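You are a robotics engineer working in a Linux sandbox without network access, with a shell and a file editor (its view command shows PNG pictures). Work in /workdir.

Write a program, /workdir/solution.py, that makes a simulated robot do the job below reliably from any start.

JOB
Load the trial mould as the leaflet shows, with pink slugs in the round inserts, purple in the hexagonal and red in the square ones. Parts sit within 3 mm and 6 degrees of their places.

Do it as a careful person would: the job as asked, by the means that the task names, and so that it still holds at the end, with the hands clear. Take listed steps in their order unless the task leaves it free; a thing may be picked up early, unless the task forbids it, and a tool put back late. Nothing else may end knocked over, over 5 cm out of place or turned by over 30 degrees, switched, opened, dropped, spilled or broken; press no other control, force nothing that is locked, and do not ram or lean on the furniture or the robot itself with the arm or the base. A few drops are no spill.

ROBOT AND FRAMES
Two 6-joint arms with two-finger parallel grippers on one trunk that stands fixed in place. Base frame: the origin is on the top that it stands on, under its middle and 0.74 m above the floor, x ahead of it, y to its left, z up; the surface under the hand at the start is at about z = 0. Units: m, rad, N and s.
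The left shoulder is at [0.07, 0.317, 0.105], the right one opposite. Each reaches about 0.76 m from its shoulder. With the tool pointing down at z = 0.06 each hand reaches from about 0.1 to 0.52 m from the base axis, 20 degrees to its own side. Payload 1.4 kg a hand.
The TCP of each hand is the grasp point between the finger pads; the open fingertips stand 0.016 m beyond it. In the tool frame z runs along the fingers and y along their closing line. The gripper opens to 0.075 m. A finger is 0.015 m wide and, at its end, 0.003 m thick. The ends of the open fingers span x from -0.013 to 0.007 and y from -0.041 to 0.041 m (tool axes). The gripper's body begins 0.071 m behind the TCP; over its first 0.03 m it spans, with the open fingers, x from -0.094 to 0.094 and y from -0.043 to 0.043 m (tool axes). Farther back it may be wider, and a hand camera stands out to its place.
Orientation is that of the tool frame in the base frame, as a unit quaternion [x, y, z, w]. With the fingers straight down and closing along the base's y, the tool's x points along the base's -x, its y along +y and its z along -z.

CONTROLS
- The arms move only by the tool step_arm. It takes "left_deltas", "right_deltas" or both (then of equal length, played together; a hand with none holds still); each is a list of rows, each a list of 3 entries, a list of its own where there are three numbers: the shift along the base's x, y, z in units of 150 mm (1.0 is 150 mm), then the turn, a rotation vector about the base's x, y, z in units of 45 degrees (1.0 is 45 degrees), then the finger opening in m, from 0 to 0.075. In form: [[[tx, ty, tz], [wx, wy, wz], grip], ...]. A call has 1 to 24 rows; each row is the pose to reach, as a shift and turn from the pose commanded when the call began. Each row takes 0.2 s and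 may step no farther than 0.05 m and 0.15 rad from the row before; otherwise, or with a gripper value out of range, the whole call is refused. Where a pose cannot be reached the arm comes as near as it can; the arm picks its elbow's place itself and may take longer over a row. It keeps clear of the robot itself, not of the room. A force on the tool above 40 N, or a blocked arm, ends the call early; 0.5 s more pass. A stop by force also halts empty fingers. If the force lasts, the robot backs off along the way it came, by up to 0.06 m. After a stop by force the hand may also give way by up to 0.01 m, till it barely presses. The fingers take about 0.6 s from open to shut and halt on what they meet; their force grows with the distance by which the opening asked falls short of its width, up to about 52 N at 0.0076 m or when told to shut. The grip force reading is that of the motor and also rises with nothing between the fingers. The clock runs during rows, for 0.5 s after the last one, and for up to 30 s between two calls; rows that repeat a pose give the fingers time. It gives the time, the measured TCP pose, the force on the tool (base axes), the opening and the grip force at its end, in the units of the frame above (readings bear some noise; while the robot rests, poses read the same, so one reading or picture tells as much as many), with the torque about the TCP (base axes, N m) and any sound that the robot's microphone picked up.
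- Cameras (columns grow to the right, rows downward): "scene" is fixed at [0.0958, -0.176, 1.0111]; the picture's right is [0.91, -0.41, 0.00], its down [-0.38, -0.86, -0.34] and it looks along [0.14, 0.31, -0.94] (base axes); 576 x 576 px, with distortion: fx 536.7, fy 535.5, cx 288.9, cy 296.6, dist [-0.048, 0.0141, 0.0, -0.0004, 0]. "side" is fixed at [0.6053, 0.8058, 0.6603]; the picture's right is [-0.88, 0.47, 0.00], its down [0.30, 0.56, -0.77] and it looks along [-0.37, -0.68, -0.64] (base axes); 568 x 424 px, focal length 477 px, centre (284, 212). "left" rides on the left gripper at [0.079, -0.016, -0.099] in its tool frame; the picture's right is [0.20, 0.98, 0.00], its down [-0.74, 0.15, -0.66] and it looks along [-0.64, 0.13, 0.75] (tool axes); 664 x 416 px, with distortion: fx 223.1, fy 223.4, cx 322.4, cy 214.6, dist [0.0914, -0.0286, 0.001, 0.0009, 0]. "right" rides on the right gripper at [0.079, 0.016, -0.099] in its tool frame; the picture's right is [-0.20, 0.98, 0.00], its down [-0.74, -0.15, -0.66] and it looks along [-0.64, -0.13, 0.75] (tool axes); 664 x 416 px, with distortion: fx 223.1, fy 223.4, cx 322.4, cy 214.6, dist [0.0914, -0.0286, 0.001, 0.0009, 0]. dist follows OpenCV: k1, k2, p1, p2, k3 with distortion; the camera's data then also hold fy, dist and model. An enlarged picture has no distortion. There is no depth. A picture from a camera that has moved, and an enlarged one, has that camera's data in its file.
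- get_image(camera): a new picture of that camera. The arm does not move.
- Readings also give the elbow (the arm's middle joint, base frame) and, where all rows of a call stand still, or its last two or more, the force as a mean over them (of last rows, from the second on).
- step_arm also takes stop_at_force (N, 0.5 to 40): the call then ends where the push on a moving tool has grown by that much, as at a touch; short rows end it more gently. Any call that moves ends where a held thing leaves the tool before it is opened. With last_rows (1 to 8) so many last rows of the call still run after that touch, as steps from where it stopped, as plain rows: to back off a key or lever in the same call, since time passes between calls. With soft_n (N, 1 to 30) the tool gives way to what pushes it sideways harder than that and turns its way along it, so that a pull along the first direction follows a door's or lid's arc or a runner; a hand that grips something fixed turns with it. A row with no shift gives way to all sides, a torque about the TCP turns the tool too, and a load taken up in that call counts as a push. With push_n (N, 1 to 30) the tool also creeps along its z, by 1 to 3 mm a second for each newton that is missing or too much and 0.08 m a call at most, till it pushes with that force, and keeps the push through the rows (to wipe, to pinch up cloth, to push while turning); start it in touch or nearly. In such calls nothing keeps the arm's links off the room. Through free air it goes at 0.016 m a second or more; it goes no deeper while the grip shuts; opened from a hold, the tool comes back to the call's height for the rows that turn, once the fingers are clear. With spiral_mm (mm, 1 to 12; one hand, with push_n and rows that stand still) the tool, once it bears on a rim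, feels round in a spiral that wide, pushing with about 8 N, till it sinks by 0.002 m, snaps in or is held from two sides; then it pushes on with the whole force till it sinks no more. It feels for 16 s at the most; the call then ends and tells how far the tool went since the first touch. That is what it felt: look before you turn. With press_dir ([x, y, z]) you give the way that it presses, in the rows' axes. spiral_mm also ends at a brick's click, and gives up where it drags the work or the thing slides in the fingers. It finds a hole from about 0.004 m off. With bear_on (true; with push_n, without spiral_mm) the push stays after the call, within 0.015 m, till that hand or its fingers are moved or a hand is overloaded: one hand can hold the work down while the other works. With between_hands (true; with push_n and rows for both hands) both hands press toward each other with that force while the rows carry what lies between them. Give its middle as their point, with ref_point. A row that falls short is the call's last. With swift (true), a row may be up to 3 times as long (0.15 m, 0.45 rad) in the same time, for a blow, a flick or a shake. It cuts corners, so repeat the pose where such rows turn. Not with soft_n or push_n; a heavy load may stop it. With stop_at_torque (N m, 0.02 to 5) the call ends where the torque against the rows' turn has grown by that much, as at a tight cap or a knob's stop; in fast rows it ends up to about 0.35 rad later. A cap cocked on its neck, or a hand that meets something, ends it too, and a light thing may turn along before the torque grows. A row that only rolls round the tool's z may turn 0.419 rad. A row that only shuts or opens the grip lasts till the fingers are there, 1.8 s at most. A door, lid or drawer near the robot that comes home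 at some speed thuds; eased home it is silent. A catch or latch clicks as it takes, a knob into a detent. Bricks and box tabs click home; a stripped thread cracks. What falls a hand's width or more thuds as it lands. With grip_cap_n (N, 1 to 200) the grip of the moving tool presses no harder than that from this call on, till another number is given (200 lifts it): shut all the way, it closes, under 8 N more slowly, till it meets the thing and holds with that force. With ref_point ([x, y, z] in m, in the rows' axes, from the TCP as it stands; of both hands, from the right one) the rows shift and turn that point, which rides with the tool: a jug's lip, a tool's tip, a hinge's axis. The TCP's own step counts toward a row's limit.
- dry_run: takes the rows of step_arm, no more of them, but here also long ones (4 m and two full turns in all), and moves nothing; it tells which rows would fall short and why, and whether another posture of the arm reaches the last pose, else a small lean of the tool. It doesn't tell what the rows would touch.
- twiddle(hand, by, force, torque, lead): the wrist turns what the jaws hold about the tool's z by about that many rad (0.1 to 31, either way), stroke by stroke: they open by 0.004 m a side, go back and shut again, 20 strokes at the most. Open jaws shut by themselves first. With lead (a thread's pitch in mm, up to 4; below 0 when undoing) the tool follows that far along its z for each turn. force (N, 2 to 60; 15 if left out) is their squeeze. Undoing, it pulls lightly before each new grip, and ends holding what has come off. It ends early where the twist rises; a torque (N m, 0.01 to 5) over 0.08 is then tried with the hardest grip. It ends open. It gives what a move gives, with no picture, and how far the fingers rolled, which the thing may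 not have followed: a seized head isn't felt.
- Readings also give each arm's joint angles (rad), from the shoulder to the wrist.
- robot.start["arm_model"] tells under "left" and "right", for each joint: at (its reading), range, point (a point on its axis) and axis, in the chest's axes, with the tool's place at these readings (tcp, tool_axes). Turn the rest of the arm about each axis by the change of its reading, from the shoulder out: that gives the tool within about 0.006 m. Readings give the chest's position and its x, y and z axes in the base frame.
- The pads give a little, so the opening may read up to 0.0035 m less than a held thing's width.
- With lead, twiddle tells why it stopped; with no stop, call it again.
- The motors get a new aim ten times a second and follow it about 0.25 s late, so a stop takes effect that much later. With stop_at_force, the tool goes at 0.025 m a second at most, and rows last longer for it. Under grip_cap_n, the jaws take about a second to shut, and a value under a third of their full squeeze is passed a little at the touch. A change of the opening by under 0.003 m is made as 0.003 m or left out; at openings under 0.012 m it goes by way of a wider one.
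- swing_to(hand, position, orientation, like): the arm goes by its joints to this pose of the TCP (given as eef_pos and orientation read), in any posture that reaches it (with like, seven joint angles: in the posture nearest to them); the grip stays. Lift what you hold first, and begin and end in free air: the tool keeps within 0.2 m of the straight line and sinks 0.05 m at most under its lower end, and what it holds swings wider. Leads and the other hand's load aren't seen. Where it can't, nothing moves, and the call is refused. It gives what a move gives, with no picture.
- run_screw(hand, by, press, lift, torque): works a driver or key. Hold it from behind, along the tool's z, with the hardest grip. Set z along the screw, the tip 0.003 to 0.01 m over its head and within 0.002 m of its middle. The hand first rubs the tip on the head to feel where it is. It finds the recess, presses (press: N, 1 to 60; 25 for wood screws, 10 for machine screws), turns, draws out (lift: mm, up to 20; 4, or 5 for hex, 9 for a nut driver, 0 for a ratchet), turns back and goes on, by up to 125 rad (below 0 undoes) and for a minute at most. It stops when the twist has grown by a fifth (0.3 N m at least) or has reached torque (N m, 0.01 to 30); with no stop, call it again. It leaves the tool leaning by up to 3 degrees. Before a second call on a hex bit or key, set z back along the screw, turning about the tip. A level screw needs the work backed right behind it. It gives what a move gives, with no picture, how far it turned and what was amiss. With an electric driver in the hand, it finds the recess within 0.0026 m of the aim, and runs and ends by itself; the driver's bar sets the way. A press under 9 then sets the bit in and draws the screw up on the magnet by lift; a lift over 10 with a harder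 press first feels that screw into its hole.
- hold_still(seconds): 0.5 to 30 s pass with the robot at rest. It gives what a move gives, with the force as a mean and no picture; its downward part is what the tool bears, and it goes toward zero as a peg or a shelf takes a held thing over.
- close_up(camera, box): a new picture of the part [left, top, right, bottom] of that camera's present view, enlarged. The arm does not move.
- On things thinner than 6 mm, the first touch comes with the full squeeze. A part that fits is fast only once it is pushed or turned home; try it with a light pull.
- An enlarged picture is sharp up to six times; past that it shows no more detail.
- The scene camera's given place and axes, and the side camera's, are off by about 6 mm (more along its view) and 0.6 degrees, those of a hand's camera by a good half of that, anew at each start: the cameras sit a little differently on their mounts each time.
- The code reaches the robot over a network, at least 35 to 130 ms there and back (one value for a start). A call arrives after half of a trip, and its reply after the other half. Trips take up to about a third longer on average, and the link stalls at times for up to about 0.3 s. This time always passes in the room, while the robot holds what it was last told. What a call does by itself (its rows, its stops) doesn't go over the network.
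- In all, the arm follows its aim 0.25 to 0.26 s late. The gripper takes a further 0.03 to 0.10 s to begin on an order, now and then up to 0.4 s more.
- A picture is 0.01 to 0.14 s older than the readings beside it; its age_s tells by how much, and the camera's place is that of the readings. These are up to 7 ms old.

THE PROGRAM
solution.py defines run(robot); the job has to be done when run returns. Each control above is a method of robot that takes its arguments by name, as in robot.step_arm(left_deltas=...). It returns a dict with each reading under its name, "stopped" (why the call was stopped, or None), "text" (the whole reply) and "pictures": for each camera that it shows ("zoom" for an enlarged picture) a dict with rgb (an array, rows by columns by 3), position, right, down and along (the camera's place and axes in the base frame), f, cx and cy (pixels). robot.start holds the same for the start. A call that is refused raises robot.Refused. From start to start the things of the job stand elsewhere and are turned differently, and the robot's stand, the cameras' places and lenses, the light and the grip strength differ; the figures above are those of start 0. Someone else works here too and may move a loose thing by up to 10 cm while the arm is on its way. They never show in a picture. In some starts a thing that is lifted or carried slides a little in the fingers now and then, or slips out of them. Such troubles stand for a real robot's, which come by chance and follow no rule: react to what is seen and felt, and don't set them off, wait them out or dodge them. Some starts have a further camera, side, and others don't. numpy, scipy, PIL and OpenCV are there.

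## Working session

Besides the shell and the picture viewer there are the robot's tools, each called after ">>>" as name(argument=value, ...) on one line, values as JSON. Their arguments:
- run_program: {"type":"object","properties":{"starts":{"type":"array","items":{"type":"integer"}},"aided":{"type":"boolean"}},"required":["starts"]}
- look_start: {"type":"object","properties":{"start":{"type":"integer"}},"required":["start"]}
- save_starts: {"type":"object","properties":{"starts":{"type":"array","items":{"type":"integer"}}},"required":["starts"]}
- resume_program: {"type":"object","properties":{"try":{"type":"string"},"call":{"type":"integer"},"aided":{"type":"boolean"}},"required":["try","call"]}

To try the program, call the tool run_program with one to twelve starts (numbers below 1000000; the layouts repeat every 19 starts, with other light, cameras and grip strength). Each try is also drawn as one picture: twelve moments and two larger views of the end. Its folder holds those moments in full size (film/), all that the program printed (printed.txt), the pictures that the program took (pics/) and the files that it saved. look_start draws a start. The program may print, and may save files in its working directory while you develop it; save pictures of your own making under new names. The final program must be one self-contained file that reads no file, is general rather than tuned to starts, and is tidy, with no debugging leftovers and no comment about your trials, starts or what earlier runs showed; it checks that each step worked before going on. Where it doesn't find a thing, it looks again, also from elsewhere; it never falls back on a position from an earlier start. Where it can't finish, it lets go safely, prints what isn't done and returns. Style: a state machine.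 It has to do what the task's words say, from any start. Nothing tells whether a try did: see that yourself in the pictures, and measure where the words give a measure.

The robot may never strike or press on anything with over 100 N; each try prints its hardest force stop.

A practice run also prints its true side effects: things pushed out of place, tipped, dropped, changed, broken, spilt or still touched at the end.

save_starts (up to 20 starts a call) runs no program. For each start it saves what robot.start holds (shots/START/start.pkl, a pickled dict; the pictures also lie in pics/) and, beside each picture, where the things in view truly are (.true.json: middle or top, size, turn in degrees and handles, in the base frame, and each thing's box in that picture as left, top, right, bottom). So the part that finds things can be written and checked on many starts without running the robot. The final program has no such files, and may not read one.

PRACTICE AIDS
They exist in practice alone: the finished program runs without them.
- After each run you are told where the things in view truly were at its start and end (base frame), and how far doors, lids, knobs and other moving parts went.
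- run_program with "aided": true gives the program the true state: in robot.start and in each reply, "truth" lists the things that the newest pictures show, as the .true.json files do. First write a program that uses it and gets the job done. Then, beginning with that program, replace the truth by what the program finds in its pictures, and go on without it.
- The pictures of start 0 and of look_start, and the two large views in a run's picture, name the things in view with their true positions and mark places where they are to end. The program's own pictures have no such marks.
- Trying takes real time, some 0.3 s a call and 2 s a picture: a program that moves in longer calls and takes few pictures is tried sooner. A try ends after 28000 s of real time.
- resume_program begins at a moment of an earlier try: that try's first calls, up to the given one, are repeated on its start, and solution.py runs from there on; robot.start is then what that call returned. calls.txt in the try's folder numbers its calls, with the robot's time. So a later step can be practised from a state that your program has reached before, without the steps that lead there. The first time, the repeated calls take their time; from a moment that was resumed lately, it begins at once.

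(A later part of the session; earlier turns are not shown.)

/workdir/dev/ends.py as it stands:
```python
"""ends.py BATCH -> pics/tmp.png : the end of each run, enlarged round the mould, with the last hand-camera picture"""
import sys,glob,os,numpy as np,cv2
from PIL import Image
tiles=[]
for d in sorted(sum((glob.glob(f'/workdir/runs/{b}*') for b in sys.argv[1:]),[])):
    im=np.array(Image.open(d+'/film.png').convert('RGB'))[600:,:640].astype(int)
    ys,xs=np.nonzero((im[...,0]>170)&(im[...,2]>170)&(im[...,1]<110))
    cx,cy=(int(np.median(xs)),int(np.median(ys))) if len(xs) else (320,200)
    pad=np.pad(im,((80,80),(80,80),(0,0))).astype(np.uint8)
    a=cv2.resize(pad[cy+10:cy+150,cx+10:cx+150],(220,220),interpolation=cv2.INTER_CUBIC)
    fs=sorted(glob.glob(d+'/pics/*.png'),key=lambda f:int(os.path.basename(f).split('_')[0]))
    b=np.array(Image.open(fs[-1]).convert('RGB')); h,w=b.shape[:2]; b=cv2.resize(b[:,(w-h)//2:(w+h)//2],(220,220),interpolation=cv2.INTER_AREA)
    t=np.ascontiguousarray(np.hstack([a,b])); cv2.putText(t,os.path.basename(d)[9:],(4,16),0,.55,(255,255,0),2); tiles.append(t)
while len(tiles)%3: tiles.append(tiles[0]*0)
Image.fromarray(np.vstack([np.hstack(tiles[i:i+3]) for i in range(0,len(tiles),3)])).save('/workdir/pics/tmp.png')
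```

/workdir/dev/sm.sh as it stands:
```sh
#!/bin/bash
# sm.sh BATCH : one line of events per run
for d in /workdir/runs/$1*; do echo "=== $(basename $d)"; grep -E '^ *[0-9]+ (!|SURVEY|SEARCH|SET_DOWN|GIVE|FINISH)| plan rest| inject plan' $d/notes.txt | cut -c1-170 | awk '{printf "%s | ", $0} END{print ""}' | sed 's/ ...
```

>>> run_program(starts=[330,331,332,333,334,335,336,337,338,339,340,342], aided=true)

```text
start 330: the program ran to its end; ended at 2672 s after 1540 calls; force stops 0; side effects: none; picture: runs/026_start330/film.png
truly, at the start (base frame, m): mould base middle [0.281, -0.307, 0.014], turned -83.0 degrees; round insert middle [0.163, -0.257, 0.014], turned -80.0 degrees; silicone slug middle [0.191, -0.585, 0.015], turned -107.0 degrees; hexagonal insert middle [0.13, -0.049, 0.014], turned -47.0 degrees; round insert middle [0.453, 0.01, 0.014], turned -104.0 degrees; silicone slug middle [0.254, -0.548, 0.015], turned -107.0 degrees; silicone slug middle [0.222, -0.482, 0.015], turned -107.0 degrees; square insert middle [0.365, -0.069, 0.014], turned -50.0 degrees; silicone slug middle [0.239, -0.599, 0.015], turned -107.0 degrees; square insert middle [0.195, -0.075, 0.014], turned -117.0 degrees; silicone slug middle [0.206, -0.533, 0.015], turned -107.0 degrees; guide pin middle [0.467, -0.096, 0.041], turned -93.0 degrees; hexagonal insert middle [0.269, -0.12, 0.014], turned -119.0 degrees; guide pin middle [0.464, -0.144, 0.041], turned -93.0 degrees; guide pin middle [0.462, -0.192, 0.041], turned -93.0 degrees; guide pin middle [0.459, -0.24, 0.041], turned -93.0 degrees
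truly, at the end (base frame, m): mould base middle [0.281, -0.307, 0.014], turned -83.0 degrees; round insert middle [0.247, -0.261, 0.028], turned -59.0 degrees; silicone slug middle [0.304, -0.253, 0.041], turned -38.0 degrees; hexagonal insert middle [0.253, -0.31, 0.028], turned -143.0 degrees; round insert middle [0.303, -0.254, 0.028], turned -129.0 degrees; silicone slug middle [0.308, -0.303, 0.041], turned -12.0 degrees; silicone slug middle [0.252, -0.31, 0.041], turned -70.0 degrees; square insert middle [0.315, -0.353, 0.028], turned -84.0 degrees; silicone slug middle [0.315, -0.352, 0.041], turned -52.0 degrees; square insert middle [0.259, -0.359, 0.028], turned -173.0 degrees; silicone slug middle [0.258, -0.36, 0.041], turned -56.0 degrees; guide pin middle [0.32, -0.216, 0.041], turned -106.0 degrees; hexagonal insert middle [0.309, -0.303, 0.028], turned -143.0 degrees; guide pin middle [0.241, -0.398, 0.041], turned -144.0 degrees; guide pin middle [0.341, -0.386, 0.041], turned -108.0 degrees; guide pin middle [0.221, -0.227, 0.041], turned -95.0 degrees
1540 calls, 5407 s, 7 remarks
                                                                           ~^^^^^^
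  File "solution.py", line 1571, in search
    self.find_small(view, kind, 2, point)
    ~~~~~~~~~~~~~~~^^^^^^^^^^^^^^^^^^^^^^
  File "solution.py", line 1474, in find_small
    close = self.hand.zoom(point, kind.shape.height / 2 + 25 * MM)
  File "solution.py", line 806, in zoom
    reply = self.robot.close_up(camera=self.side, box=[int(v) for v in (*corner, *(corner + 2 * half))])
  File "solution.py", line 1819, in f
    if len(s.log)>2200 or time.time()-_T0>5400: raise RuntimeError('practice cap')
                                                ^^^^^^^^^^^^^^^^^^^^^^^^^^^^^^^^^^
RuntimeError: practice cap

start 331: the program ran to its end; ended at 1430 s after 1312 calls; force stops 0; side effects: none; picture: runs/026_start331/film.png
truly, at the start (base frame, m): mould base middle [0.238, 0.362, 0.014], turned -93.0 degrees; round insert middle [0.259, 0.567, 0.014], turned -78.0 degrees; silicone slug middle [0.12, 0.041, 0.015], turned -83.0 degrees; hexagonal insert middle [0.075, 0.637, 0.014], turned -42.0 degrees; round insert middle [0.289, 0.689, 0.014], turned -79.0 degrees; silicone slug middle [0.163, 0.1, 0.015], turned -83.0 degrees; silicone slug middle [0.107, 0.148, 0.015], turned -83.0 degrees; square insert middle [0.148, 0.499, 0.014], turned -87.0 degrees; silicone slug middle [0.17, 0.047, 0.015], turned -83.0 degrees; square insert middle [0.072, 0.495, 0.014], turned -122.0 degrees; silicone slug middle [0.113, 0.094, 0.015], turned -83.0 degrees; guide pin middle [0.448, 0.631, 0.041], turned -101.0 degrees; hexagonal insert middle [0.295, 0.512, 0.014], turned -102.0 degrees; guide pin middle [0.439, 0.584, 0.041], turned -101.0 degrees; guide pin middle [0.43, 0.537, 0.041], turned -101.0 degrees; guide pin middle [0.421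, 0.49, 0.041], turned -101.0 degrees
truly, at the end (base frame, m): mould base middle [0.238, 0.362, 0.014], turned -93.0 degrees; round insert middle [0.213, 0.414, 0.028], turned -88.0 degrees; silicone slug middle [0.268, 0.41, 0.041], turned 25.0 degrees; hexagonal insert middle [0.21, 0.363, 0.028], turned -153.0 degrees; round insert middle [0.269, 0.41, 0.028], turned -117.0 degrees; silicone slug middle [0.266, 0.359, 0.041], turned -12.0 degrees; silicone slug middle [0.209, 0.364, 0.041], turned 77.0 degrees; square insert middle [0.263, 0.31, 0.028], turned 177.0 degrees; silicone slug middle [0.263, 0.31, 0.041], turned -26.0 degrees; square insert middle [0.207, 0.313, 0.028], turned -3.0 degrees; silicone slug middle [0.207, 0.313, 0.041], turned -176.0 degrees; guide pin middle [0.283, 0.273, 0.041], turned -104.0 degrees; hexagonal insert middle [0.266, 0.36, 0.028], turned -153.0 degrees; guide pin middle [0.293, 0.445, 0.041], turned -114.0 degrees; guide pin middle [0.115, 0.377, 0.009], turned -39.0 degrees; guide pin middle [0.193, 0.45, 0.041], turned -91.0 degrees
1312 calls, 2941 s, 17 remarks
172 ! ALIGN: INJECTED above hexagonal insert
312 ! ALIGN: the square insert has left the fingers
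446 ! ALIGN: INJECTED above red slug
613 ! ALIGN: INJECTED above guide pin
1311 ! Not done: 1 x guide pin
1311 ! Not done: 1 x lid
1311 ! Not done: 1 x thermometer

start 332: the program ran to its end; ended at 991 s after 828 calls; force stops 0; side effects: none; picture: runs/026_start332/film.png
truly, at the start (base frame, m): mould base middle [0.222, -0.339, 0.014], turned -103.0 degrees; round insert middle [0.195, -0.184, 0.014], turned -113.0 degrees; silicone slug middle [0.166, -0.654, 0.015], turned -77.0 degrees; hexagonal insert middle [0.151, -0.045, 0.014], turned -90.0 degrees; round insert middle [0.334, -0.012, 0.014], turned -64.0 degrees; silicone slug middle [0.202, -0.59, 0.015], turned -77.0 degrees; silicone slug middle [0.141, -0.548, 0.015], turned -77.0 degrees; square insert middle [0.339, -0.212, 0.014], turned -99.0 degrees; silicone slug middle [0.215, -0.642, 0.015], turned -77.0 degrees; square insert middle [0.32, -0.118, 0.014], turned -96.0 degrees; silicone slug middle [0.154, -0.601, 0.015], turned -77.0 degrees; guide pin middle [0.458, -0.095, 0.041], turned -96.0 degrees; hexagonal insert middle [0.28, -0.191, 0.014], turned -87.0 degrees; guide pin middle [0.453, -0.142, 0.041], turned -96.0 degrees; guide pin middle [0.447, -0.19, 0.041], turned -96.0 degrees; guide pin middle [0.442, -0.238, 0.041], turned -96.0 degrees
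truly, at the end (base frame, m): mould base middle [0.222, -0.339, 0.014], turned -103.0 degrees; round insert middle [0.206, -0.284, 0.028], turned -156.0 degrees; silicone slug middle [0.261, -0.296, 0.041], turned 2.0 degrees; hexagonal insert middle [0.249, -0.345, 0.028], turned -163.0 degrees; round insert middle [0.26, -0.296, 0.028], turned -103.0 degrees; silicone slug middle [0.248, -0.346, 0.041], turned -30.0 degrees; silicone slug middle [0.194, -0.333, 0.041], turned -41.0 degrees; square insert middle [0.238, -0.394, 0.028], turned -103.0 degrees; silicone slug middle [0.239, -0.395, 0.041], turned -45.0 degrees; square insert middle [0.183, -0.382, 0.028], turned 167.0 degrees; silicone slug middle [0.183, -0.382, 0.041], turned -132.0 degrees; guide pin middle [0.29, -0.266, 0.041], turned -109.0 degrees; hexagonal insert middle [0.195, -0.333, 0.028], turned -43.0 degrees; guide pin middle [0.252, -0.434, 0.041], turned -137.0 degrees; guide pin middle [0.154, -0.412, 0.041], turned -54.0 degrees; guide pin middle [0.192, -0.244, 0.041], turned -114.0 degrees
828 calls, 1648 s, 7 remarks
138 ! PICK: the square insert is not where it was
177 ! ALIGN: INJECTED above square insert
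420 ! ALIGN: INJECTED above red slug
581 ! ALIGN: INJECTED above guide pin
637 ! CHOOSE: the fingers cannot get at any of the parts
731 ! ALIGN: INJECTED above lid
821 ! INSERT: INJECTED hover thermometer

start 333: the program ran to its end; ended at 2106 s after 1395 calls; force stops 0; side effects: none; picture: runs/026_start333/film.png
truly, at the start (base frame, m): mould base middle [0.222, -0.349, 0.014], turned -92.0 degrees; round insert middle [0.211, -0.205, 0.014], turned -73.0 degrees; silicone slug middle [0.132, -0.655, 0.015], turned -82.0 degrees; hexagonal insert middle [0.13, -0.049, 0.014], turned -70.0 degrees; round insert middle [0.262, -0.042, 0.014], turned -109.0 degrees; silicone slug middle [0.174, -0.595, 0.015], turned -82.0 degrees; silicone slug middle [0.117, -0.548, 0.015], turned -82.0 degrees; square insert middle [0.253, -0.123, 0.014], turned -79.0 degrees; silicone slug middle [0.181, -0.649, 0.015], turned -82.0 degrees; square insert middle [0.15, -0.212, 0.014], turned -89.0 degrees; silicone slug middle [0.124, -0.602, 0.015], turned -82.0 degrees; guide pin middle [0.432, -0.038, 0.041], turned -112.0 degrees; hexagonal insert middle [0.279, -0.216, 0.014], turned -89.0 degrees; guide pin middle [0.414, -0.082, 0.041], turned -112.0 degrees; guide pin middle [0.396, -0.127, 0.041], turned -112.0 degrees; guide pin middle [0.378, -0.172, 0.041], turned -112.0 degrees
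truly, at the end (base frame, m): mould base middle [0.222, -0.349, 0.014], turned -92.0 degrees; round insert middle [0.195, -0.298, 0.028], turned -179.0 degrees; silicone slug middle [0.252, -0.301, 0.041], turned -13.0 degrees; hexagonal insert middle [0.25, -0.35, 0.028], turned -152.0 degrees; round insert middle [0.252, -0.3, 0.028], turned -170.0 degrees; silicone slug middle [0.25, -0.349, 0.041], turned -26.0 degrees; silicone slug middle [0.193, -0.348, 0.041], turned -69.0 degrees; square insert middle [0.248, -0.4, 0.028], turned -92.0 degrees; silicone slug middle [0.247, -0.4, 0.041], turned -7.0 degrees; square insert middle [0.191, -0.398, 0.028], turned -92.0 degrees; silicone slug middle [0.19, -0.397, 0.041], turned -70.0 degrees; guide pin middle [0.275, -0.265, 0.041], turned -128.0 degrees; hexagonal insert middle [0.194, -0.348, 0.028], turned -152.0 degrees; guide pin middle [0.268, -0.437, 0.041], turned -139.0 degrees; guide pin middle [0.168, -0.433, 0.041], turned 127.0 degrees; guide pin middle [0.175, -0.261, 0.041], turned -131.0 degrees
1395 calls, 4559 s, 14 remarks
233 ! ALIGN: INJECTED above round insert
326 ! ALIGN: INJECTED above red slug
544 ! ALIGN: INJECTED above guide pin
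679 ! CARRY: INJECTED lift lid
1256 ! CHOOSE: the fingers cannot get at any of the parts
1386 ! CHOOSE: the fingers cannot get at any of the parts
1394 ! Not done: 1 x thermometer

start 334: the program ran to its end; ended at 844 s after 757 calls; force stops 0; side effects: none; picture: runs/026_start334/film.png
truly, at the start (base frame, m): mould base middle [0.215, -0.36, 0.014], turned -84.0 degrees; round insert middle [0.179, -0.152, 0.014], turned -66.0 degrees; silicone slug middle [0.128, -0.666, 0.015], turned -87.0 degrees; hexagonal insert middle [0.115, -0.047, 0.014], turned -107.0 degrees; round insert middle [0.266, -0.017, 0.014], turned -64.0 degrees; silicone slug middle [0.176, -0.609, 0.015], turned -87.0 degrees; silicone slug middle [0.123, -0.558, 0.015], turned -87.0 degrees; square insert middle [0.273, -0.117, 0.014], turned -90.0 degrees; silicone slug middle [0.178, -0.663, 0.015], turned -87.0 degrees; square insert middle [0.124, -0.118, 0.014], turned -73.0 degrees; silicone slug middle [0.126, -0.612, 0.015], turned -87.0 degrees; guide pin middle [0.394, -0.05, 0.041], turned -103.0 degrees; hexagonal insert middle [0.367, -0.315, 0.014], turned -103.0 degrees; guide pin middle [0.383, -0.097, 0.041], turned -103.0 degrees; guide pin middle [0.372, -0.144, 0.041], turned -103.0 degrees; guide pin middle [0.362, -0.191, 0.041], turned -103.0 degrees
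truly, at the end (base frame, m): mould base middle [0.215, -0.36, 0.014], turned -84.0 degrees; round insert middle [0.182, -0.314, 0.028], turned -166.0 degrees; silicone slug middle [0.238, -0.308, 0.041], turned -35.0 degrees; hexagonal insert middle [0.187, -0.363, 0.028], turned 96.0 degrees; round insert middle [0.238, -0.308, 0.028], turned -148.0 degrees; silicone slug middle [0.243, -0.357, 0.041], turned -46.0 degrees; silicone slug middle [0.187, -0.364, 0.041], turned -82.0 degrees; square insert middle [0.249, -0.406, 0.028], turned -84.0 degrees; silicone slug middle [0.248, -0.407, 0.041], turned -47.0 degrees; square insert middle [0.193, -0.413, 0.028], turned 97.0 degrees; silicone slug middle [0.193, -0.414, 0.041], turned -78.0 degrees; guide pin middle [0.274, -0.44, 0.041], turned 175.0 degrees; hexagonal insert middle [0.243, -0.357, 0.028], turned -84.0 degrees; guide pin middle [0.255, -0.269, 0.041], turned -143.0 degrees; guide pin middle [0.175, -0.451, 0.041], turned 150.0 degrees; guide pin middle [0.156, -0.28, 0.041], turned -129.0 degrees
757 calls, 1339 s, 5 remarks
152 ! ALIGN: INJECTED above hexagonal insert
388 ! ALIGN: INJECTED above red slug
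551 ! ALIGN: INJECTED above guide pin
665 ! ALIGN: INJECTED above lid
750 ! INSERT: INJECTED hover thermometer

start 335: the program ran to its end; ended at 1072 s after 872 calls; force stops 0; side effects: none; picture: runs/026_start335/film.png
truly, at the start (base frame, m): mould base middle [0.228, -0.36, 0.014], turned -96.0 degrees; round insert middle [0.164, -0.194, 0.014], turned -72.0 degrees; silicone slug middle [0.175, -0.654, 0.015], turned -96.0 degrees; hexagonal insert middle [0.182, -0.099, 0.014], turned -56.0 degrees; round insert middle [0.272, -0.068, 0.014], turned -77.0 degrees; silicone slug middle [0.231, -0.606, 0.015], turned -96.0 degrees; silicone slug middle [0.187, -0.546, 0.015], turned -96.0 degrees; square insert middle [0.291, -0.125, 0.014], turned -95.0 degrees; silicone slug middle [0.224, -0.659, 0.015], turned -96.0 degrees; square insert middle [0.081, -0.151, 0.014], turned -127.0 degrees; silicone slug middle [0.181, -0.6, 0.015], turned -96.0 degrees; guide pin middle [0.435, -0.017, 0.041], turned -102.0 degrees; hexagonal insert middle [0.356, -0.292, 0.014], turned -63.0 degrees; guide pin middle [0.425, -0.064, 0.041], turned -102.0 degrees; guide pin middle [0.414, -0.111, 0.041], turned -102.0 degrees; guide pin middle [0.404, -0.158, 0.041], turned -102.0 degrees
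truly, at the end (base frame, m): mould base middle [0.228, -0.36, 0.014], turned -96.0 degrees; round insert middle [0.206, -0.308, 0.028], turned -104.0 degrees; silicone slug middle [0.263, -0.314, 0.041], turned -29.0 degrees; hexagonal insert middle [0.2, -0.357, 0.028], turned -156.0 degrees; round insert middle [0.262, -0.314, 0.028], turned -135.0 degrees; silicone slug middle [0.255, -0.364, 0.041], turned -60.0 degrees; silicone slug middle [0.199, -0.357, 0.041], turned -89.0 degrees; square insert middle [0.251, -0.413, 0.028], turned -96.0 degrees; silicone slug middle [0.25, -0.413, 0.041], turned -73.0 degrees; square insert middle [0.195, -0.407, 0.028], turned 174.0 degrees; silicone slug middle [0.194, -0.406, 0.041], turned -88.0 degrees; guide pin middle [0.268, -0.451, 0.041], turned 97.0 degrees; hexagonal insert middle [0.256, -0.364, 0.028], turned -96.0 degrees; guide pin middle [0.287, -0.28, 0.041], turned -137.0 degrees; guide pin middle [0.169, -0.44, 0.041], turned 84.0 degrees; guide pin middle [0.187, -0.269, 0.041], turned -121.0 degrees
872 calls, 1978 s, 5 remarks
240 ! CARRY: INJECTED lift square insert
409 ! CARRY: INJECTED lift pink slug
506 ! INSERT: INJECTED hover guide pin
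688 ! ALIGN: INJECTED above lid
768 ! CARRY: INJECTED mid thermometer

start 336: the program ran to its end; ended at 2197 s after 1371 calls; force stops 0; side effects: none; picture: runs/026_start336/film.png
truly, at the start (base frame, m): mould base middle [0.289, -0.278, 0.014], turned -91.0 degrees; round insert middle [0.15, -0.236, 0.014], turned -62.0 degrees; silicone slug middle [0.146, -0.563, 0.015], turned -121.0 degrees; hexagonal insert middle [0.182, 0.003, 0.014], turned -57.0 degrees; round insert middle [0.244, -0.084, 0.014], turned -104.0 degrees; silicone slug middle [0.216, -0.542, 0.015], turned -121.0 degrees; silicone slug middle [0.201, -0.47, 0.015], turned -121.0 degrees; square insert middle [0.187, -0.144, 0.014], turned -49.0 degrees; silicone slug middle [0.189, -0.588, 0.015], turned -121.0 degrees; square insert middle [0.172, -0.085, 0.014], turned -127.0 degrees; silicone slug middle [0.173, -0.516, 0.015], turned -121.0 degrees; guide pin middle [0.448, -0.032, 0.041], turned -91.0 degrees; hexagonal insert middle [0.319, -0.118, 0.014], turned -74.0 degrees; guide pin middle [0.447, -0.079, 0.041], turned -91.0 degrees; guide pin middle [0.446, -0.127, 0.041], turned -91.0 degrees; guide pin middle [0.445, -0.175, 0.041], turned -91.0 degrees
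truly, at the end (base frame, m): mould base middle [0.289, -0.278, 0.014], turned -91.0 degrees; silicone slug middle [0.318, -0.228, 0.041], turned -31.0 degrees; hexagonal insert middle [0.317, -0.278, 0.028], turned -151.0 degrees; round insert middle [0.318, -0.228, 0.028], turned -141.0 degrees; silicone slug middle [0.317, -0.278, 0.041], turned -60.0 degrees; silicone slug middle [0.261, -0.277, 0.041], turned -76.0 degrees; square insert middle [0.261, -0.327, 0.028], turned -91.0 degrees; silicone slug middle [0.26, -0.328, 0.041], turned -75.0 degrees; square insert middle [0.317, -0.329, 0.028], turned 179.0 degrees; silicone slug middle [0.317, -0.329, 0.041], turned -48.0 degrees; guide pin middle [0.338, -0.364, 0.041], turned -91.0 degrees; guide pin middle [0.24, -0.191, 0.041], turned -74.0 degrees; guide pin middle [0.34, -0.193, 0.041], turned -73.0 degrees; guide pin middle [0.238, -0.363, 0.041], turned -150.0 degrees; silicone slug middle [0.262, -0.227, 0.041], turned -67.0 degrees; top plate middle [0.29, -0.277, 0.07], turned -91.0 degrees
1371 calls, 4522 s, 5 remarks
146 ! CARRY: INJECTED lift hexagonal insert
383 ! CARRY: INJECTED mid pink slug
531 ! INSERT: INJECTED hover guide pin
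683 ! ALIGN: INJECTED above lid
759 ! ALIGN: INJECTED above thermometer

start 337: the program ran to its end; ended at 980 s after 839 calls; force stops 0; side effects: none; picture: runs/026_start337/film.png
truly, at the start (base frame, m): mould base middle [0.223, -0.366, 0.014], turned -88.0 degrees; round insert middle [0.211, -0.229, 0.014], turned -114.0 degrees; silicone slug middle [0.231, -0.656, 0.015], turned -67.0 degrees; hexagonal insert middle [0.324, -0.177, 0.014], turned -91.0 degrees; round insert middle [0.339, -0.041, 0.014], turned -79.0 degrees; silicone slug middle [0.256, -0.586, 0.015], turned -67.0 degrees; silicone slug middle [0.189, -0.556, 0.015], turned -67.0 degrees; square insert middle [0.149, -0.164, 0.014], turned -100.0 degrees; silicone slug middle [0.277, -0.636, 0.015], turned -67.0 degrees; square insert middle [0.233, -0.115, 0.014], turned -74.0 degrees; silicone slug middle [0.21, -0.606, 0.015], turned -67.0 degrees; guide pin middle [0.406, -0.019, 0.041], turned -84.0 degrees; hexagonal insert middle [0.217, -0.168, 0.014], turned -96.0 degrees; guide pin middle [0.411, -0.067, 0.041], turned -84.0 degrees; guide pin middle [0.415, -0.114, 0.041], turned -84.0 degrees; guide pin middle [0.42, -0.162, 0.041], turned -84.0 degrees
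truly, at the end (base frame, m): mould base middle [0.223, -0.366, 0.014], turned -88.0 degrees; round insert middle [0.193, -0.317, 0.028], turned -162.0 degrees; silicone slug middle [0.25, -0.315, 0.041], turned -9.0 degrees; hexagonal insert middle [0.251, -0.366, 0.028], turned -149.0 degrees; round insert middle [0.25, -0.316, 0.028], turned -157.0 degrees; silicone slug middle [0.25, -0.366, 0.041], turned -37.0 degrees; silicone slug middle [0.195, -0.367, 0.041], turned 115.0 degrees; square insert middle [0.196, -0.417, 0.028], turned 92.0 degrees; silicone slug middle [0.252, -0.415, 0.041], turned -42.0 degrees; square insert middle [0.252, -0.415, 0.028], turned -88.0 degrees; silicone slug middle [0.196, -0.418, 0.041], turned -51.0 degrees; guide pin middle [0.271, -0.279, 0.041], turned -176.0 degrees; hexagonal insert middle [0.195, -0.367, 0.028], turned 152.0 degrees; guide pin middle [0.175, -0.454, 0.041], turned 85.0 degrees; guide pin middle [0.275, -0.451, 0.041], turned 20.0 degrees; guide pin middle [0.17, -0.282, 0.041], turned -85.0 degrees
839 calls, 1628 s, 7 remarks
 74 ! PICK: the round insert is not where it was
214 ! CARRY: the square insert has left the fingers
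271 ! CARRY: INJECTED mid round insert
446 ! CARRY: INJECTED mid purple slug
604 ! ALIGN: INJECTED above guide pin
715 ! INSERT: INJECTED hover lid
793 ! CARRY: INJECTED lift thermometer

start 338: the program ran to its end; ended at 2580 s after 1195 calls; force stops 0; side effects: none; picture: runs/026_start338/film.png
truly, at the start (base frame, m): mould base middle [0.281, 0.412, 0.014], turned -78.0 degrees; round insert middle [0.154, 0.511, 0.014], turned -89.0 degrees; silicone slug middle [0.156, 0.122, 0.015], turned -88.0 degrees; hexagonal insert middle [0.335, 0.711, 0.014], turned -64.0 degrees; round insert middle [0.308, 0.65, 0.014], turned -116.0 degrees; silicone slug middle [0.205, 0.178, 0.015], turned -88.0 degrees; silicone slug middle [0.153, 0.23, 0.015], turned -88.0 degrees; square insert middle [0.371, 0.655, 0.014], turned -93.0 degrees; silicone slug middle [0.206, 0.124, 0.015], turned -88.0 degrees; square insert middle [0.176, 0.61, 0.014], turned -100.0 degrees; silicone slug middle [0.155, 0.176, 0.015], turned -88.0 degrees; guide pin middle [0.486, 0.709, 0.041], turned -103.0 degrees; hexagonal insert middle [0.313, 0.562, 0.014], turned -91.0 degrees; guide pin middle [0.475, 0.662, 0.041], turned -103.0 degrees; guide pin middle [0.463, 0.615, 0.041], turned -103.0 degrees; guide pin middle [0.452, 0.568, 0.041], turned -103.0 degrees
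truly, at the end (base frame, m): mould base middle [0.281, 0.412, 0.014], turned -78.0 degrees; round insert middle [0.299, 0.467, 0.028], turned -135.0 degrees; silicone slug middle [0.243, 0.455, 0.041], turned 15.0 degrees; hexagonal insert middle [0.308, 0.417, 0.028], turned -78.0 degrees; round insert middle [0.244, 0.456, 0.028], turned -58.0 degrees; silicone slug middle [0.254, 0.406, 0.041], turned -46.0 degrees; silicone slug middle [0.309, 0.417, 0.041], turned -17.0 degrees; square insert middle [0.319, 0.368, 0.028], turned -168.0 degrees; silicone slug middle [0.318, 0.368, 0.041], turned -30.0 degrees; square insert middle [0.264, 0.357, 0.028], turned -168.0 degrees; silicone slug middle [0.264, 0.357, 0.041], turned -64.0 degrees; guide pin middle [0.215, 0.486, 0.041], turned -95.0 degrees; hexagonal insert middle [0.254, 0.406, 0.028], turned -139.0 degrees; guide pin middle [0.313, 0.506, 0.041], turned -121.0 degrees; guide pin middle [0.346, 0.338, 0.041], turned -123.0 degrees; guide pin middle [0.25, 0.317, 0.041], turned -131.0 degrees
1195 calls, 5078 s, 15 remarks
169 ! ALIGN: INJECTED above round insert
370 ! ALIGN: INJECTED above red slug
556 ! ALIGN: INJECTED above guide pin
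645 ! CARRY: INJECTED mid lid
1194 ! CHOOSE: the fingers cannot get at any of the parts
1194 ! Not done: 1 x lid
1194 ! Not done: 1 x thermometer

start 339: the program ran to its end; ended at 1126 s after 974 calls; force stops 0; side effects: none; picture: runs/026_start339/film.png
truly, at the start (base frame, m): mould base middle [0.288, -0.304, 0.014], turned -87.0 degrees; round insert middle [0.212, -0.137, 0.014], turned -60.0 degrees; silicone slug middle [0.222, -0.631, 0.015], turned -73.0 degrees; hexagonal insert middle [0.349, -0.02, 0.014], turned -112.0 degrees; round insert middle [0.383, -0.099, 0.014], turned -90.0 degrees; silicone slug middle [0.254, -0.564, 0.015], turned -73.0 degrees; silicone slug middle [0.19, -0.527, 0.015], turned -73.0 degrees; square insert middle [0.314, -0.079, 0.014], turned -57.0 degrees; silicone slug middle [0.27, -0.616, 0.015], turned -73.0 degrees; square insert middle [0.146, -0.193, 0.014], turned -75.0 degrees; silicone slug middle [0.206, -0.579, 0.015], turned -73.0 degrees; guide pin middle [0.472, 0.03, 0.041], turned -95.0 degrees; hexagonal insert middle [0.272, -0.148, 0.014], turned -77.0 degrees; guide pin middle [0.467, -0.018, 0.041], turned -95.0 degrees; guide pin middle [0.463, -0.066, 0.041], turned -95.0 degrees; guide pin middle [0.459, -0.114, 0.041], turned -95.0 degrees
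truly, at the end (base frame, m): mould base middle [0.288, -0.304, 0.014], turned -87.0 degrees; round insert middle [0.257, -0.255, 0.028], turned -117.0 degrees; silicone slug middle [0.258, -0.255, 0.041], turned 7.0 degrees; hexagonal insert middle [0.316, -0.302, 0.028], turned -147.0 degrees; round insert middle [0.313, -0.252, 0.028], turned -105.0 degrees; silicone slug middle [0.317, -0.302, 0.041], turned -10.0 degrees; silicone slug middle [0.26, -0.305, 0.041], turned -27.0 degrees; square insert middle [0.319, -0.352, 0.028], turned -87.0 degrees; silicone slug middle [0.318, -0.352, 0.041], turned -26.0 degrees; square insert middle [0.263, -0.356, 0.028], turned -87.0 degrees; silicone slug middle [0.262, -0.356, 0.041], turned -26.0 degrees; guide pin middle [0.243, -0.392, 0.041], turned 109.0 degrees; hexagonal insert middle [0.26, -0.305, 0.028], turned -87.0 degrees; guide pin middle [0.333, -0.215, 0.041], turned -125.0 degrees; guide pin middle [0.342, -0.387, 0.041], turned -141.0 degrees; guide pin middle [0.233, -0.221, 0.041], turned -118.0 degrees
974 calls, 2006 s, 6 remarks
182 ! ALIGN: INJECTED above square insert
420 ! INSERT: INJECTED hover pink slug
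515 ! ALIGN: INJECTED above guide pin
687 ! PICK: the fingers met something above the guide pin
856 ! ALIGN: INJECTED above lid
933 ! CARRY: INJECTED lift thermometer

start 340: the program ran to its end; ended at 962 s after 906 calls; force stops 0; side effects: none; picture: runs/026_start340/film.png
truly, at the start (base frame, m): mould base middle [0.264, -0.281, 0.014], turned -86.0 degrees; round insert middle [0.142, -0.189, 0.014], turned -107.0 degrees; silicone slug middle [0.2, -0.592, 0.015], turned -65.0 degrees; hexagonal insert middle [0.145, -0.016, 0.014], turned -79.0 degrees; round insert middle [0.231, -0.111, 0.014], turned -58.0 degrees; silicone slug middle [0.223, -0.522, 0.015], turned -65.0 degrees; silicone slug middle [0.155, -0.494, 0.015], turned -65.0 degrees; square insert middle [0.363, -0.064, 0.014], turned -92.0 degrees; silicone slug middle [0.246, -0.571, 0.015], turned -65.0 degrees; square insert middle [0.307, -0.053, 0.014], turned -127.0 degrees; silicone slug middle [0.178, -0.543, 0.015], turned -65.0 degrees; guide pin middle [0.501, -0.032, 0.041], turned -90.0 degrees; hexagonal insert middle [0.292, -0.114, 0.014], turned -62.0 degrees; guide pin middle [0.501, -0.08, 0.041], turned -90.0 degrees; guide pin middle [0.501, -0.128, 0.041], turned -90.0 degrees; guide pin middle [0.501, -0.176, 0.041], turned -90.0 degrees
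truly, at the end (base frame, m): mould base middle [0.264, -0.281, 0.014], turned -86.0 degrees; round insert middle [0.233, -0.233, 0.028], turned -102.0 degrees; silicone slug middle [0.288, -0.228, 0.041], turned 42.0 degrees; hexagonal insert middle [0.236, -0.282, 0.028], turned -86.0 degrees; round insert middle [0.289, -0.228, 0.028], turned 128.0 degrees; silicone slug middle [0.292, -0.278, 0.041], turned 0.0 degrees; silicone slug middle [0.236, -0.283, 0.041], turned -1.0 degrees; square insert middle [0.296, -0.328, 0.028], turned -86.0 degrees; silicone slug middle [0.296, -0.328, 0.041], turned -14.0 degrees; square insert middle [0.239, -0.333, 0.028], turned -176.0 degrees; silicone slug middle [0.24, -0.334, 0.041], turned -33.0 degrees; guide pin middle [0.308, -0.191, 0.041], turned -63.0 degrees; hexagonal insert middle [0.292, -0.278, 0.028], turned -86.0 degrees; guide pin middle [0.32, -0.363, 0.041], turned -102.0 degrees; guide pin middle [0.208, -0.199, 0.041], turned -91.0 degrees; guide pin middle [0.22, -0.37, 0.041], turned -72.0 degrees
906 calls, 1629 s, 6 remarks
253 ! CARRY: INJECTED mid round insert
328 ! PICK: the red slug is not where it was
408 ! CARRY: INJECTED mid red slug
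631 ! INSERT: INJECTED hover guide pin
778 ! ALIGN: INJECTED above lid
860 ! CARRY: INJECTED mid thermometer

start 342: the program ran to its end; ended at 2888 s after 1679 calls; force stops 0; side effects: none; picture: runs/026_start342/film.png
truly, at the start (base frame, m): mould base middle [0.304, 0.218, 0.014], turned -87.0 degrees; round insert middle [0.139, 0.253, 0.014], turned -104.0 degrees; silicone slug middle [0.205, -0.109, 0.015], turned -121.0 degrees; hexagonal insert middle [0.283, 0.517, 0.014], turned -56.0 degrees; round insert middle [0.22, 0.415, 0.014], turned -70.0 degrees; silicone slug middle [0.276, -0.089, 0.015], turned -121.0 degrees; silicone slug middle [0.261, -0.016, 0.015], turned -121.0 degrees; square insert middle [0.324, 0.446, 0.014], turned -72.0 degrees; silicone slug middle [0.248, -0.135, 0.015], turned -121.0 degrees; square insert middle [0.176, 0.347, 0.014], turned -82.0 degrees; silicone slug middle [0.233, -0.062, 0.015], turned -121.0 degrees; guide pin middle [0.462, 0.448, 0.041], turned -92.0 degrees; hexagonal insert middle [0.198, 0.229, 0.014], turned -120.0 degrees; guide pin middle [0.46, 0.4, 0.041], turned -92.0 degrees; guide pin middle [0.458, 0.352, 0.041], turned -92.0 degrees; guide pin middle [0.456, 0.304, 0.041], turned -92.0 degrees
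truly, at the end (base frame, m): mould base middle [0.304, 0.218, 0.014], turned -87.0 degrees; round insert middle [0.33, 0.27, 0.028], turned -27.0 degrees; silicone slug middle [0.273, 0.266, 0.041], turned -63.0 degrees; hexagonal insert middle [0.333, 0.219, 0.028], turned -87.0 degrees; round insert middle [0.274, 0.266, 0.028], turned 100.0 degrees; silicone slug middle [0.333, 0.22, 0.041], turned -75.0 degrees; silicone slug middle [0.276, 0.218, 0.041], turned -77.0 degrees; square insert middle [0.335, 0.169, 0.028], turned -87.0 degrees; silicone slug middle [0.28, 0.166, 0.041], turned -93.0 degrees; square insert middle [0.279, 0.167, 0.028], turned -177.0 degrees; silicone slug middle [0.336, 0.169, 0.041], turned -92.0 degrees; guide pin middle [0.259, 0.13, 0.041], turned -122.0 degrees; hexagonal insert middle [0.276, 0.217, 0.028], turned -147.0 degrees; guide pin middle [0.35, 0.306, 0.041], turned -107.0 degrees; guide pin middle [0.251, 0.301, 0.041], turned -63.0 degrees; guide pin middle [0.359, 0.134, 0.041], turned -45.0 degrees
1679 calls, 5401 s, 8 remarks
^^^^^^^^^^
                          for radius, azimuth, tilt in np.add(self.SURVEY_VIEWS, shift)):
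                          ^^^^^^^^^^^^^^^^^^^^^^^^^^^^^^^^^^^^^^^^^^^^^^^^^^^^^^^^^^^^^^
  File "solution.py", line 1357, in tour
    yield self.hand.look()
          ~~~~~~~~~~~~~~^^
  File "solution.py", line 799, in look
    return self.view(self.robot.get_image(camera=self.side)["pictures"][self.side])
                     ~~~~~~~~~~~~~~~~~~~~^^^^^^^^^^^^^^^^^^
  File "solution.py", line 1819, in f
    if len(s.log)>2200 or time.time()-_T0>5400: raise RuntimeError('practice cap')
                                                ^^^^^^^^^^^^^^^^^^^^^^^^^^^^^^^^^^
RuntimeError: practice cap
```

```bash
cd /workdir; dev/sm.sh 026 1500 | sed 's/ t=[0-9]*//g; s/inject plan {[^}]*}//' | cut -c1-1100; python dev/ends.py 026
```

```text
=== 026_start330
 26 SURVEY | 135 ! PICK: the round insert is not where it was | 154 SEARCH round insert | 169  | 277 ! INSERT: INJECTED hover hexagonal insert | 354 ! CARRY: INJECTED mid purple slug | 379 SEARCH purple slug | 536 ! INSERT: INJECTED hover guide pin | 690 ! ALIGN: INJECTED above lid | 692 SEARCH lid | 703 plan restings (0, 0) 10.0 10.1231 | 710 SET_DOWN lid | 776 ! ALIGN: INJECTED above thermometer | 785 SEARCH thermometer | 862 SURVEY | 958 SEARCH thermometer | 1036 SURVEY | 1145 SEARCH thermometer | 1222 SURVEY | 1326 SEARCH thermometer | 1400 SURVEY | 1516 SEARCH thermometer | 1540 ! Traceback (most recent call last): | 
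=== 026_start331
 26 SURVEY | 145  | 172 ! ALIGN: INJECTED above hexagonal insert | 191 SEARCH hexagonal insert | 312 ! ALIGN: the square insert has left the fingers | 327 SEARCH square insert | 446 ! ALIGN: INJECTED above red slug | 469 SEARCH red slug | 613 ! ALIGN: INJECTED above guide pin | 643 SEARCH guide pin | 700 ! CHOOSE: the fingers cannot get at any of the parts | 727 SEARCH guide pin | 731 ! CHOOSE: the fingers cannot get at any of the parts | 757 SURVEY | 843 ! CHOOSE: the fingers cannot get at any of the parts | 869 SEARCH guide pin | 874 ! CHOOSE: the fingers cannot get at any of the parts | 900 SURVEY | 954 ! CHOOSE: the fingers cannot get at any of the parts | 980 SEARCH guide pin | 984 ! CHOOSE: the fingers cannot get at any of the parts | 1010 SURVEY | 1066 SEARCH guide pin | 1071 ! CHOOSE: the fingers cannot get at any of the parts | 1097 SURVEY | 1174 ! CHOOSE: the fingers cannot get at any of the parts | 1200 SEARCH guide pin | 1204 ! CHOOSE: the fingers cannot get at any of the parts | 1230 SURVEY | 1281 SEARCH guide pin | 1285 ! CHOOSE: the fingers cannot get at any of the par
=== 026_start332
 26 SURVEY | 119  | 138 ! PICK: the square insert is not where it was | 156 SEARCH square insert | 177 ! ALIGN: INJECTED above square insert | 204 SEARCH square insert | 420 ! ALIGN: INJECTED above red slug | 443 SEARCH red slug | 581 ! ALIGN: INJECTED above guide pin | 607 SEARCH guide pin | 637 ! CHOOSE: the fingers cannot get at any of the parts | 661 SEARCH guide pin | 668 plan restings (25, 25) 80.9452 5.1897 | 731 ! ALIGN: INJECTED above lid | 733 SEARCH lid | 738 plan restings (0, 0) 10.0 9.759 | 745 SET_DOWN lid | 821 ! INSERT: INJECTED hover thermometer | 827 FINISH thermometer | 
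=== 026_start333
 26 SURVEY | 129  | 233 ! ALIGN: INJECTED above round insert | 250 SEARCH round insert | 326 ! ALIGN: INJECTED above red slug | 353 SEARCH red slug | 544 ! ALIGN: INJECTED above guide pin | 574 SEARCH guide pin | 679 ! CARRY: INJECTED lift lid | 681 SEARCH lid | 743 ! ALIGN: INJECTED above thermometer | 752 SEARCH thermometer | 844 ! CHOOSE: the fingers cannot get at any of the parts | 852 SURVEY | 958 SEARCH thermometer | 962 ! CHOOSE: the fingers cannot get at any of the parts | 970 SURVEY | 1070 ! CHOOSE: the fingers cannot get at any of the parts | 1079 SEARCH thermometer | 1084 ! CHOOSE: the fingers cannot get at any of the parts | 1092 SURVEY | 1201 SEARCH thermometer | 1205 ! CHOOSE: the fingers cannot get at any of the parts | 1213 SURVEY | 1244 ! CHOOSE: the fingers cannot get at any of the parts | 1252 SEARCH thermometer | 1256 ! CHOOSE: the fingers cannot get at any of the parts | 1264 SURVEY | 1371 SEARCH thermometer | 1386 ! CHOOSE: the fingers cannot get at any of the parts | 1394 GIVE_UP thermometer | 1394 FINISH thermometer | 1394 ! Not done: 1 x thermometer | 
=== 026_start334
 26 SURVEY | 120  | 152 ! ALIGN: INJECTED above hexagonal insert | 171 SEARCH hexagonal insert | 388 ! ALIGN: INJECTED above red slug | 411 SEARCH red slug | 551 ! ALIGN: INJECTED above guide pin | 579 SEARCH guide pin | 665 ! ALIGN: INJECTED above lid | 667 SEARCH lid | 672 plan restings (0, 0) 10.0 9.8527 | 679 SET_DOWN lid | 750 ! INSERT: INJECTED hover thermometer | 756 FINISH thermometer | 
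=== 026_start335
 26 SURVEY | 137  | 240 ! CARRY: INJECTED lift square insert | 258 SEARCH square insert | 409 ! CARRY: INJECTED lift pink slug | 431 SEARCH pink slug | 506 ! INSERT: INJECTED hover guide pin | 535 SEARCH guide pin | 688 ! ALIGN: INJECTED above lid | 690 SEARCH lid | 695 plan restings (0, 0) 10.0 9.7675 | 702 SET_DOWN lid | 768 ! CARRY: INJECTED mid thermometer | 777 SEARCH thermometer | 871 FINISH thermometer | 
=== 026_start336
 26 SURVEY | 120  | 146 ! CARRY: INJECTED lift hexagonal insert | 173 SEARCH hexagonal insert | 383 ! CARRY: INJECTED mid pink slug | 406 SEARCH pink slug | 531 ! INSERT: INJECTED hover guide pin | 562 SEARCH guide pin | 683 ! ALIGN: INJECTED above lid | 685 SEARCH lid | 690 plan restings (0, 0) 10.0 9.8512 | 696 SET_DOWN lid | 759 ! ALIGN: INJECTED above thermometer | 768 SEARCH thermometer | 843 SURVEY | 952 SEARCH thermometer | 1029 SURVEY | 1141 SEARCH thermometer | 1219 SURVEY | 1322 SEARCH thermometer | 1370 FINISH thermometer | 
=== 026_start337
 26 SURVEY | 74 ! PICK: the round insert is not where it was | 93 SEARCH round insert | 107  | 214 ! CARRY: the square insert has left the fingers | 230 SEARCH square insert | 271 ! CARRY: INJECTED mid round insert | 286 SEARCH round insert | 446 ! CARRY: INJECTED mid purple slug | 468 SEARCH purple slug | 474 plan restings (0, 0) 60.0 30.1482 | 483 SET_DOWN purple slug | 604 ! ALIGN: INJECTED above guide pin | 630 SEARCH guide pin | 715 ! INSERT: INJECTED hover lid | 717 SEARCH lid | 722 plan restings (0, 0) 10.0 9.7804 | 729 SET_DOWN lid | 793 ! CARRY: INJECTED lift thermometer | 802 SEARCH thermometer | 838 FINISH thermometer | 
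=== 026_start338
 26 SURVEY | 110  | 169 ! ALIGN: INJECTED above round insert | 187 SEARCH round insert | 370 ! ALIGN: INJECTED above red slug | 393 SEARCH red slug | 556 ! ALIGN: INJECTED above guide pin | 581 SEARCH guide pin | 645 ! CARRY: INJECTED mid lid | 647 SEARCH lid | 701 ! CHOOSE: the fingers cannot get at any of the parts | 701 SURVEY | 729 SEARCH lid | 782 ! CHOOSE: the fingers cannot get at any of the parts | 782 SURVEY | 832 ! CHOOSE: the fingers cannot get at any of the parts | 832 SEARCH lid | 885 ! CHOOSE: the fingers cannot get at any of the parts | 885 SURVEY | 913 SEARCH lid | 966 ! CHOOSE: the fingers cannot get at any of the parts | 966 SURVEY | 1020 ! PICK: the fingers cannot get at the lid | 1021 SEARCH lid | 1074 ! CHOOSE: the fingers cannot get at any of the parts | 1074 SURVEY | 1150 ! PICK: the hand does not come to rest over the lid | 1151 SEARCH lid | 1194 ! CHOOSE: the fingers cannot get at any of the parts | 1194 GIVE_UP lid | 1194 FINISH lid | 1194 ! Not done: 1 x lid | 1194 ! Not done: 1 x thermometer | 
=== 026_start339
 26 SURVEY | 127  | 182 ! ALIGN: INJECTED above square insert | 200 SEARCH square insert | 420 ! INSERT: INJECTED hover pink slug | 446 SEARCH pink slug | 515 ! ALIGN: INJECTED above guide pin | 548 SEARCH guide pin | 599 SURVEY | 687 ! PICK: the fingers met something above the guide pin | 716 SEARCH guide pin | 856 ! ALIGN: INJECTED above lid | 858 SEARCH lid | 863 plan restings (0, 0) 10.0 9.9644 | 871 SET_DOWN lid | 933 ! CARRY: INJECTED lift thermometer | 942 SEARCH thermometer | 973 FINISH thermometer | 
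=== 026_start340
 26 SURVEY | 148  | 253 ! CARRY: INJECTED mid round insert | 269 SEARCH round insert | 328 ! PICK: the red slug is not where it was | 361 SEARCH red slug | 408 ! CARRY: INJECTED mid red slug | 433 SEARCH red slug | 560 SURVEY | 631 ! INSERT: INJECTED hover guide pin | 778 ! ALIGN: INJECTED above lid | 780 SEARCH lid | 785 plan restings (0, 0) 10.0 9.8973 | 793 SET_DOWN lid | 860 ! CARRY: INJECTED mid thermometer | 869 SEARCH thermometer | 905 FINISH thermometer | 
=== 026_start342
 26 SURVEY | 86  | 142 ! CARRY: INJECTED mid round insert | 160 SEARCH round insert | 201 plan restings (0, 0) 140.0 24.4275 | 207 plan restings (0, 0) 140.0 26.4529 | 215 ! PICK: the round insert has left the fingers | 232 SEARCH round insert | 251 ! CARRY: the round insert has left the fingers | 268 SEARCH round insert | 467 ! INSERT: INJECTED hover pink slug | 490 SEARCH pink slug | 668 ! ALIGN: INJECTED above guide pin | 696 SEARCH guide pin | 779 ! INSERT: INJECTED hover lid | 781 SEARCH lid | 786 plan restings (0, 0) 20.0 19.9919 | 792 SET_DOWN lid | 862 ! ALIGN: INJECTED above thermometer | 871 SEARCH thermometer | 946 SURVEY | 1043 SEARCH thermometer | 1121 SURVEY | 1220 SEARCH thermometer | 1299 SURVEY | 1390 SEARCH thermometer | 1471 SURVEY | 1559 SEARCH thermometer | 1640 SURVEY | 1679 ! Traceback (most recent call last): | 
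```

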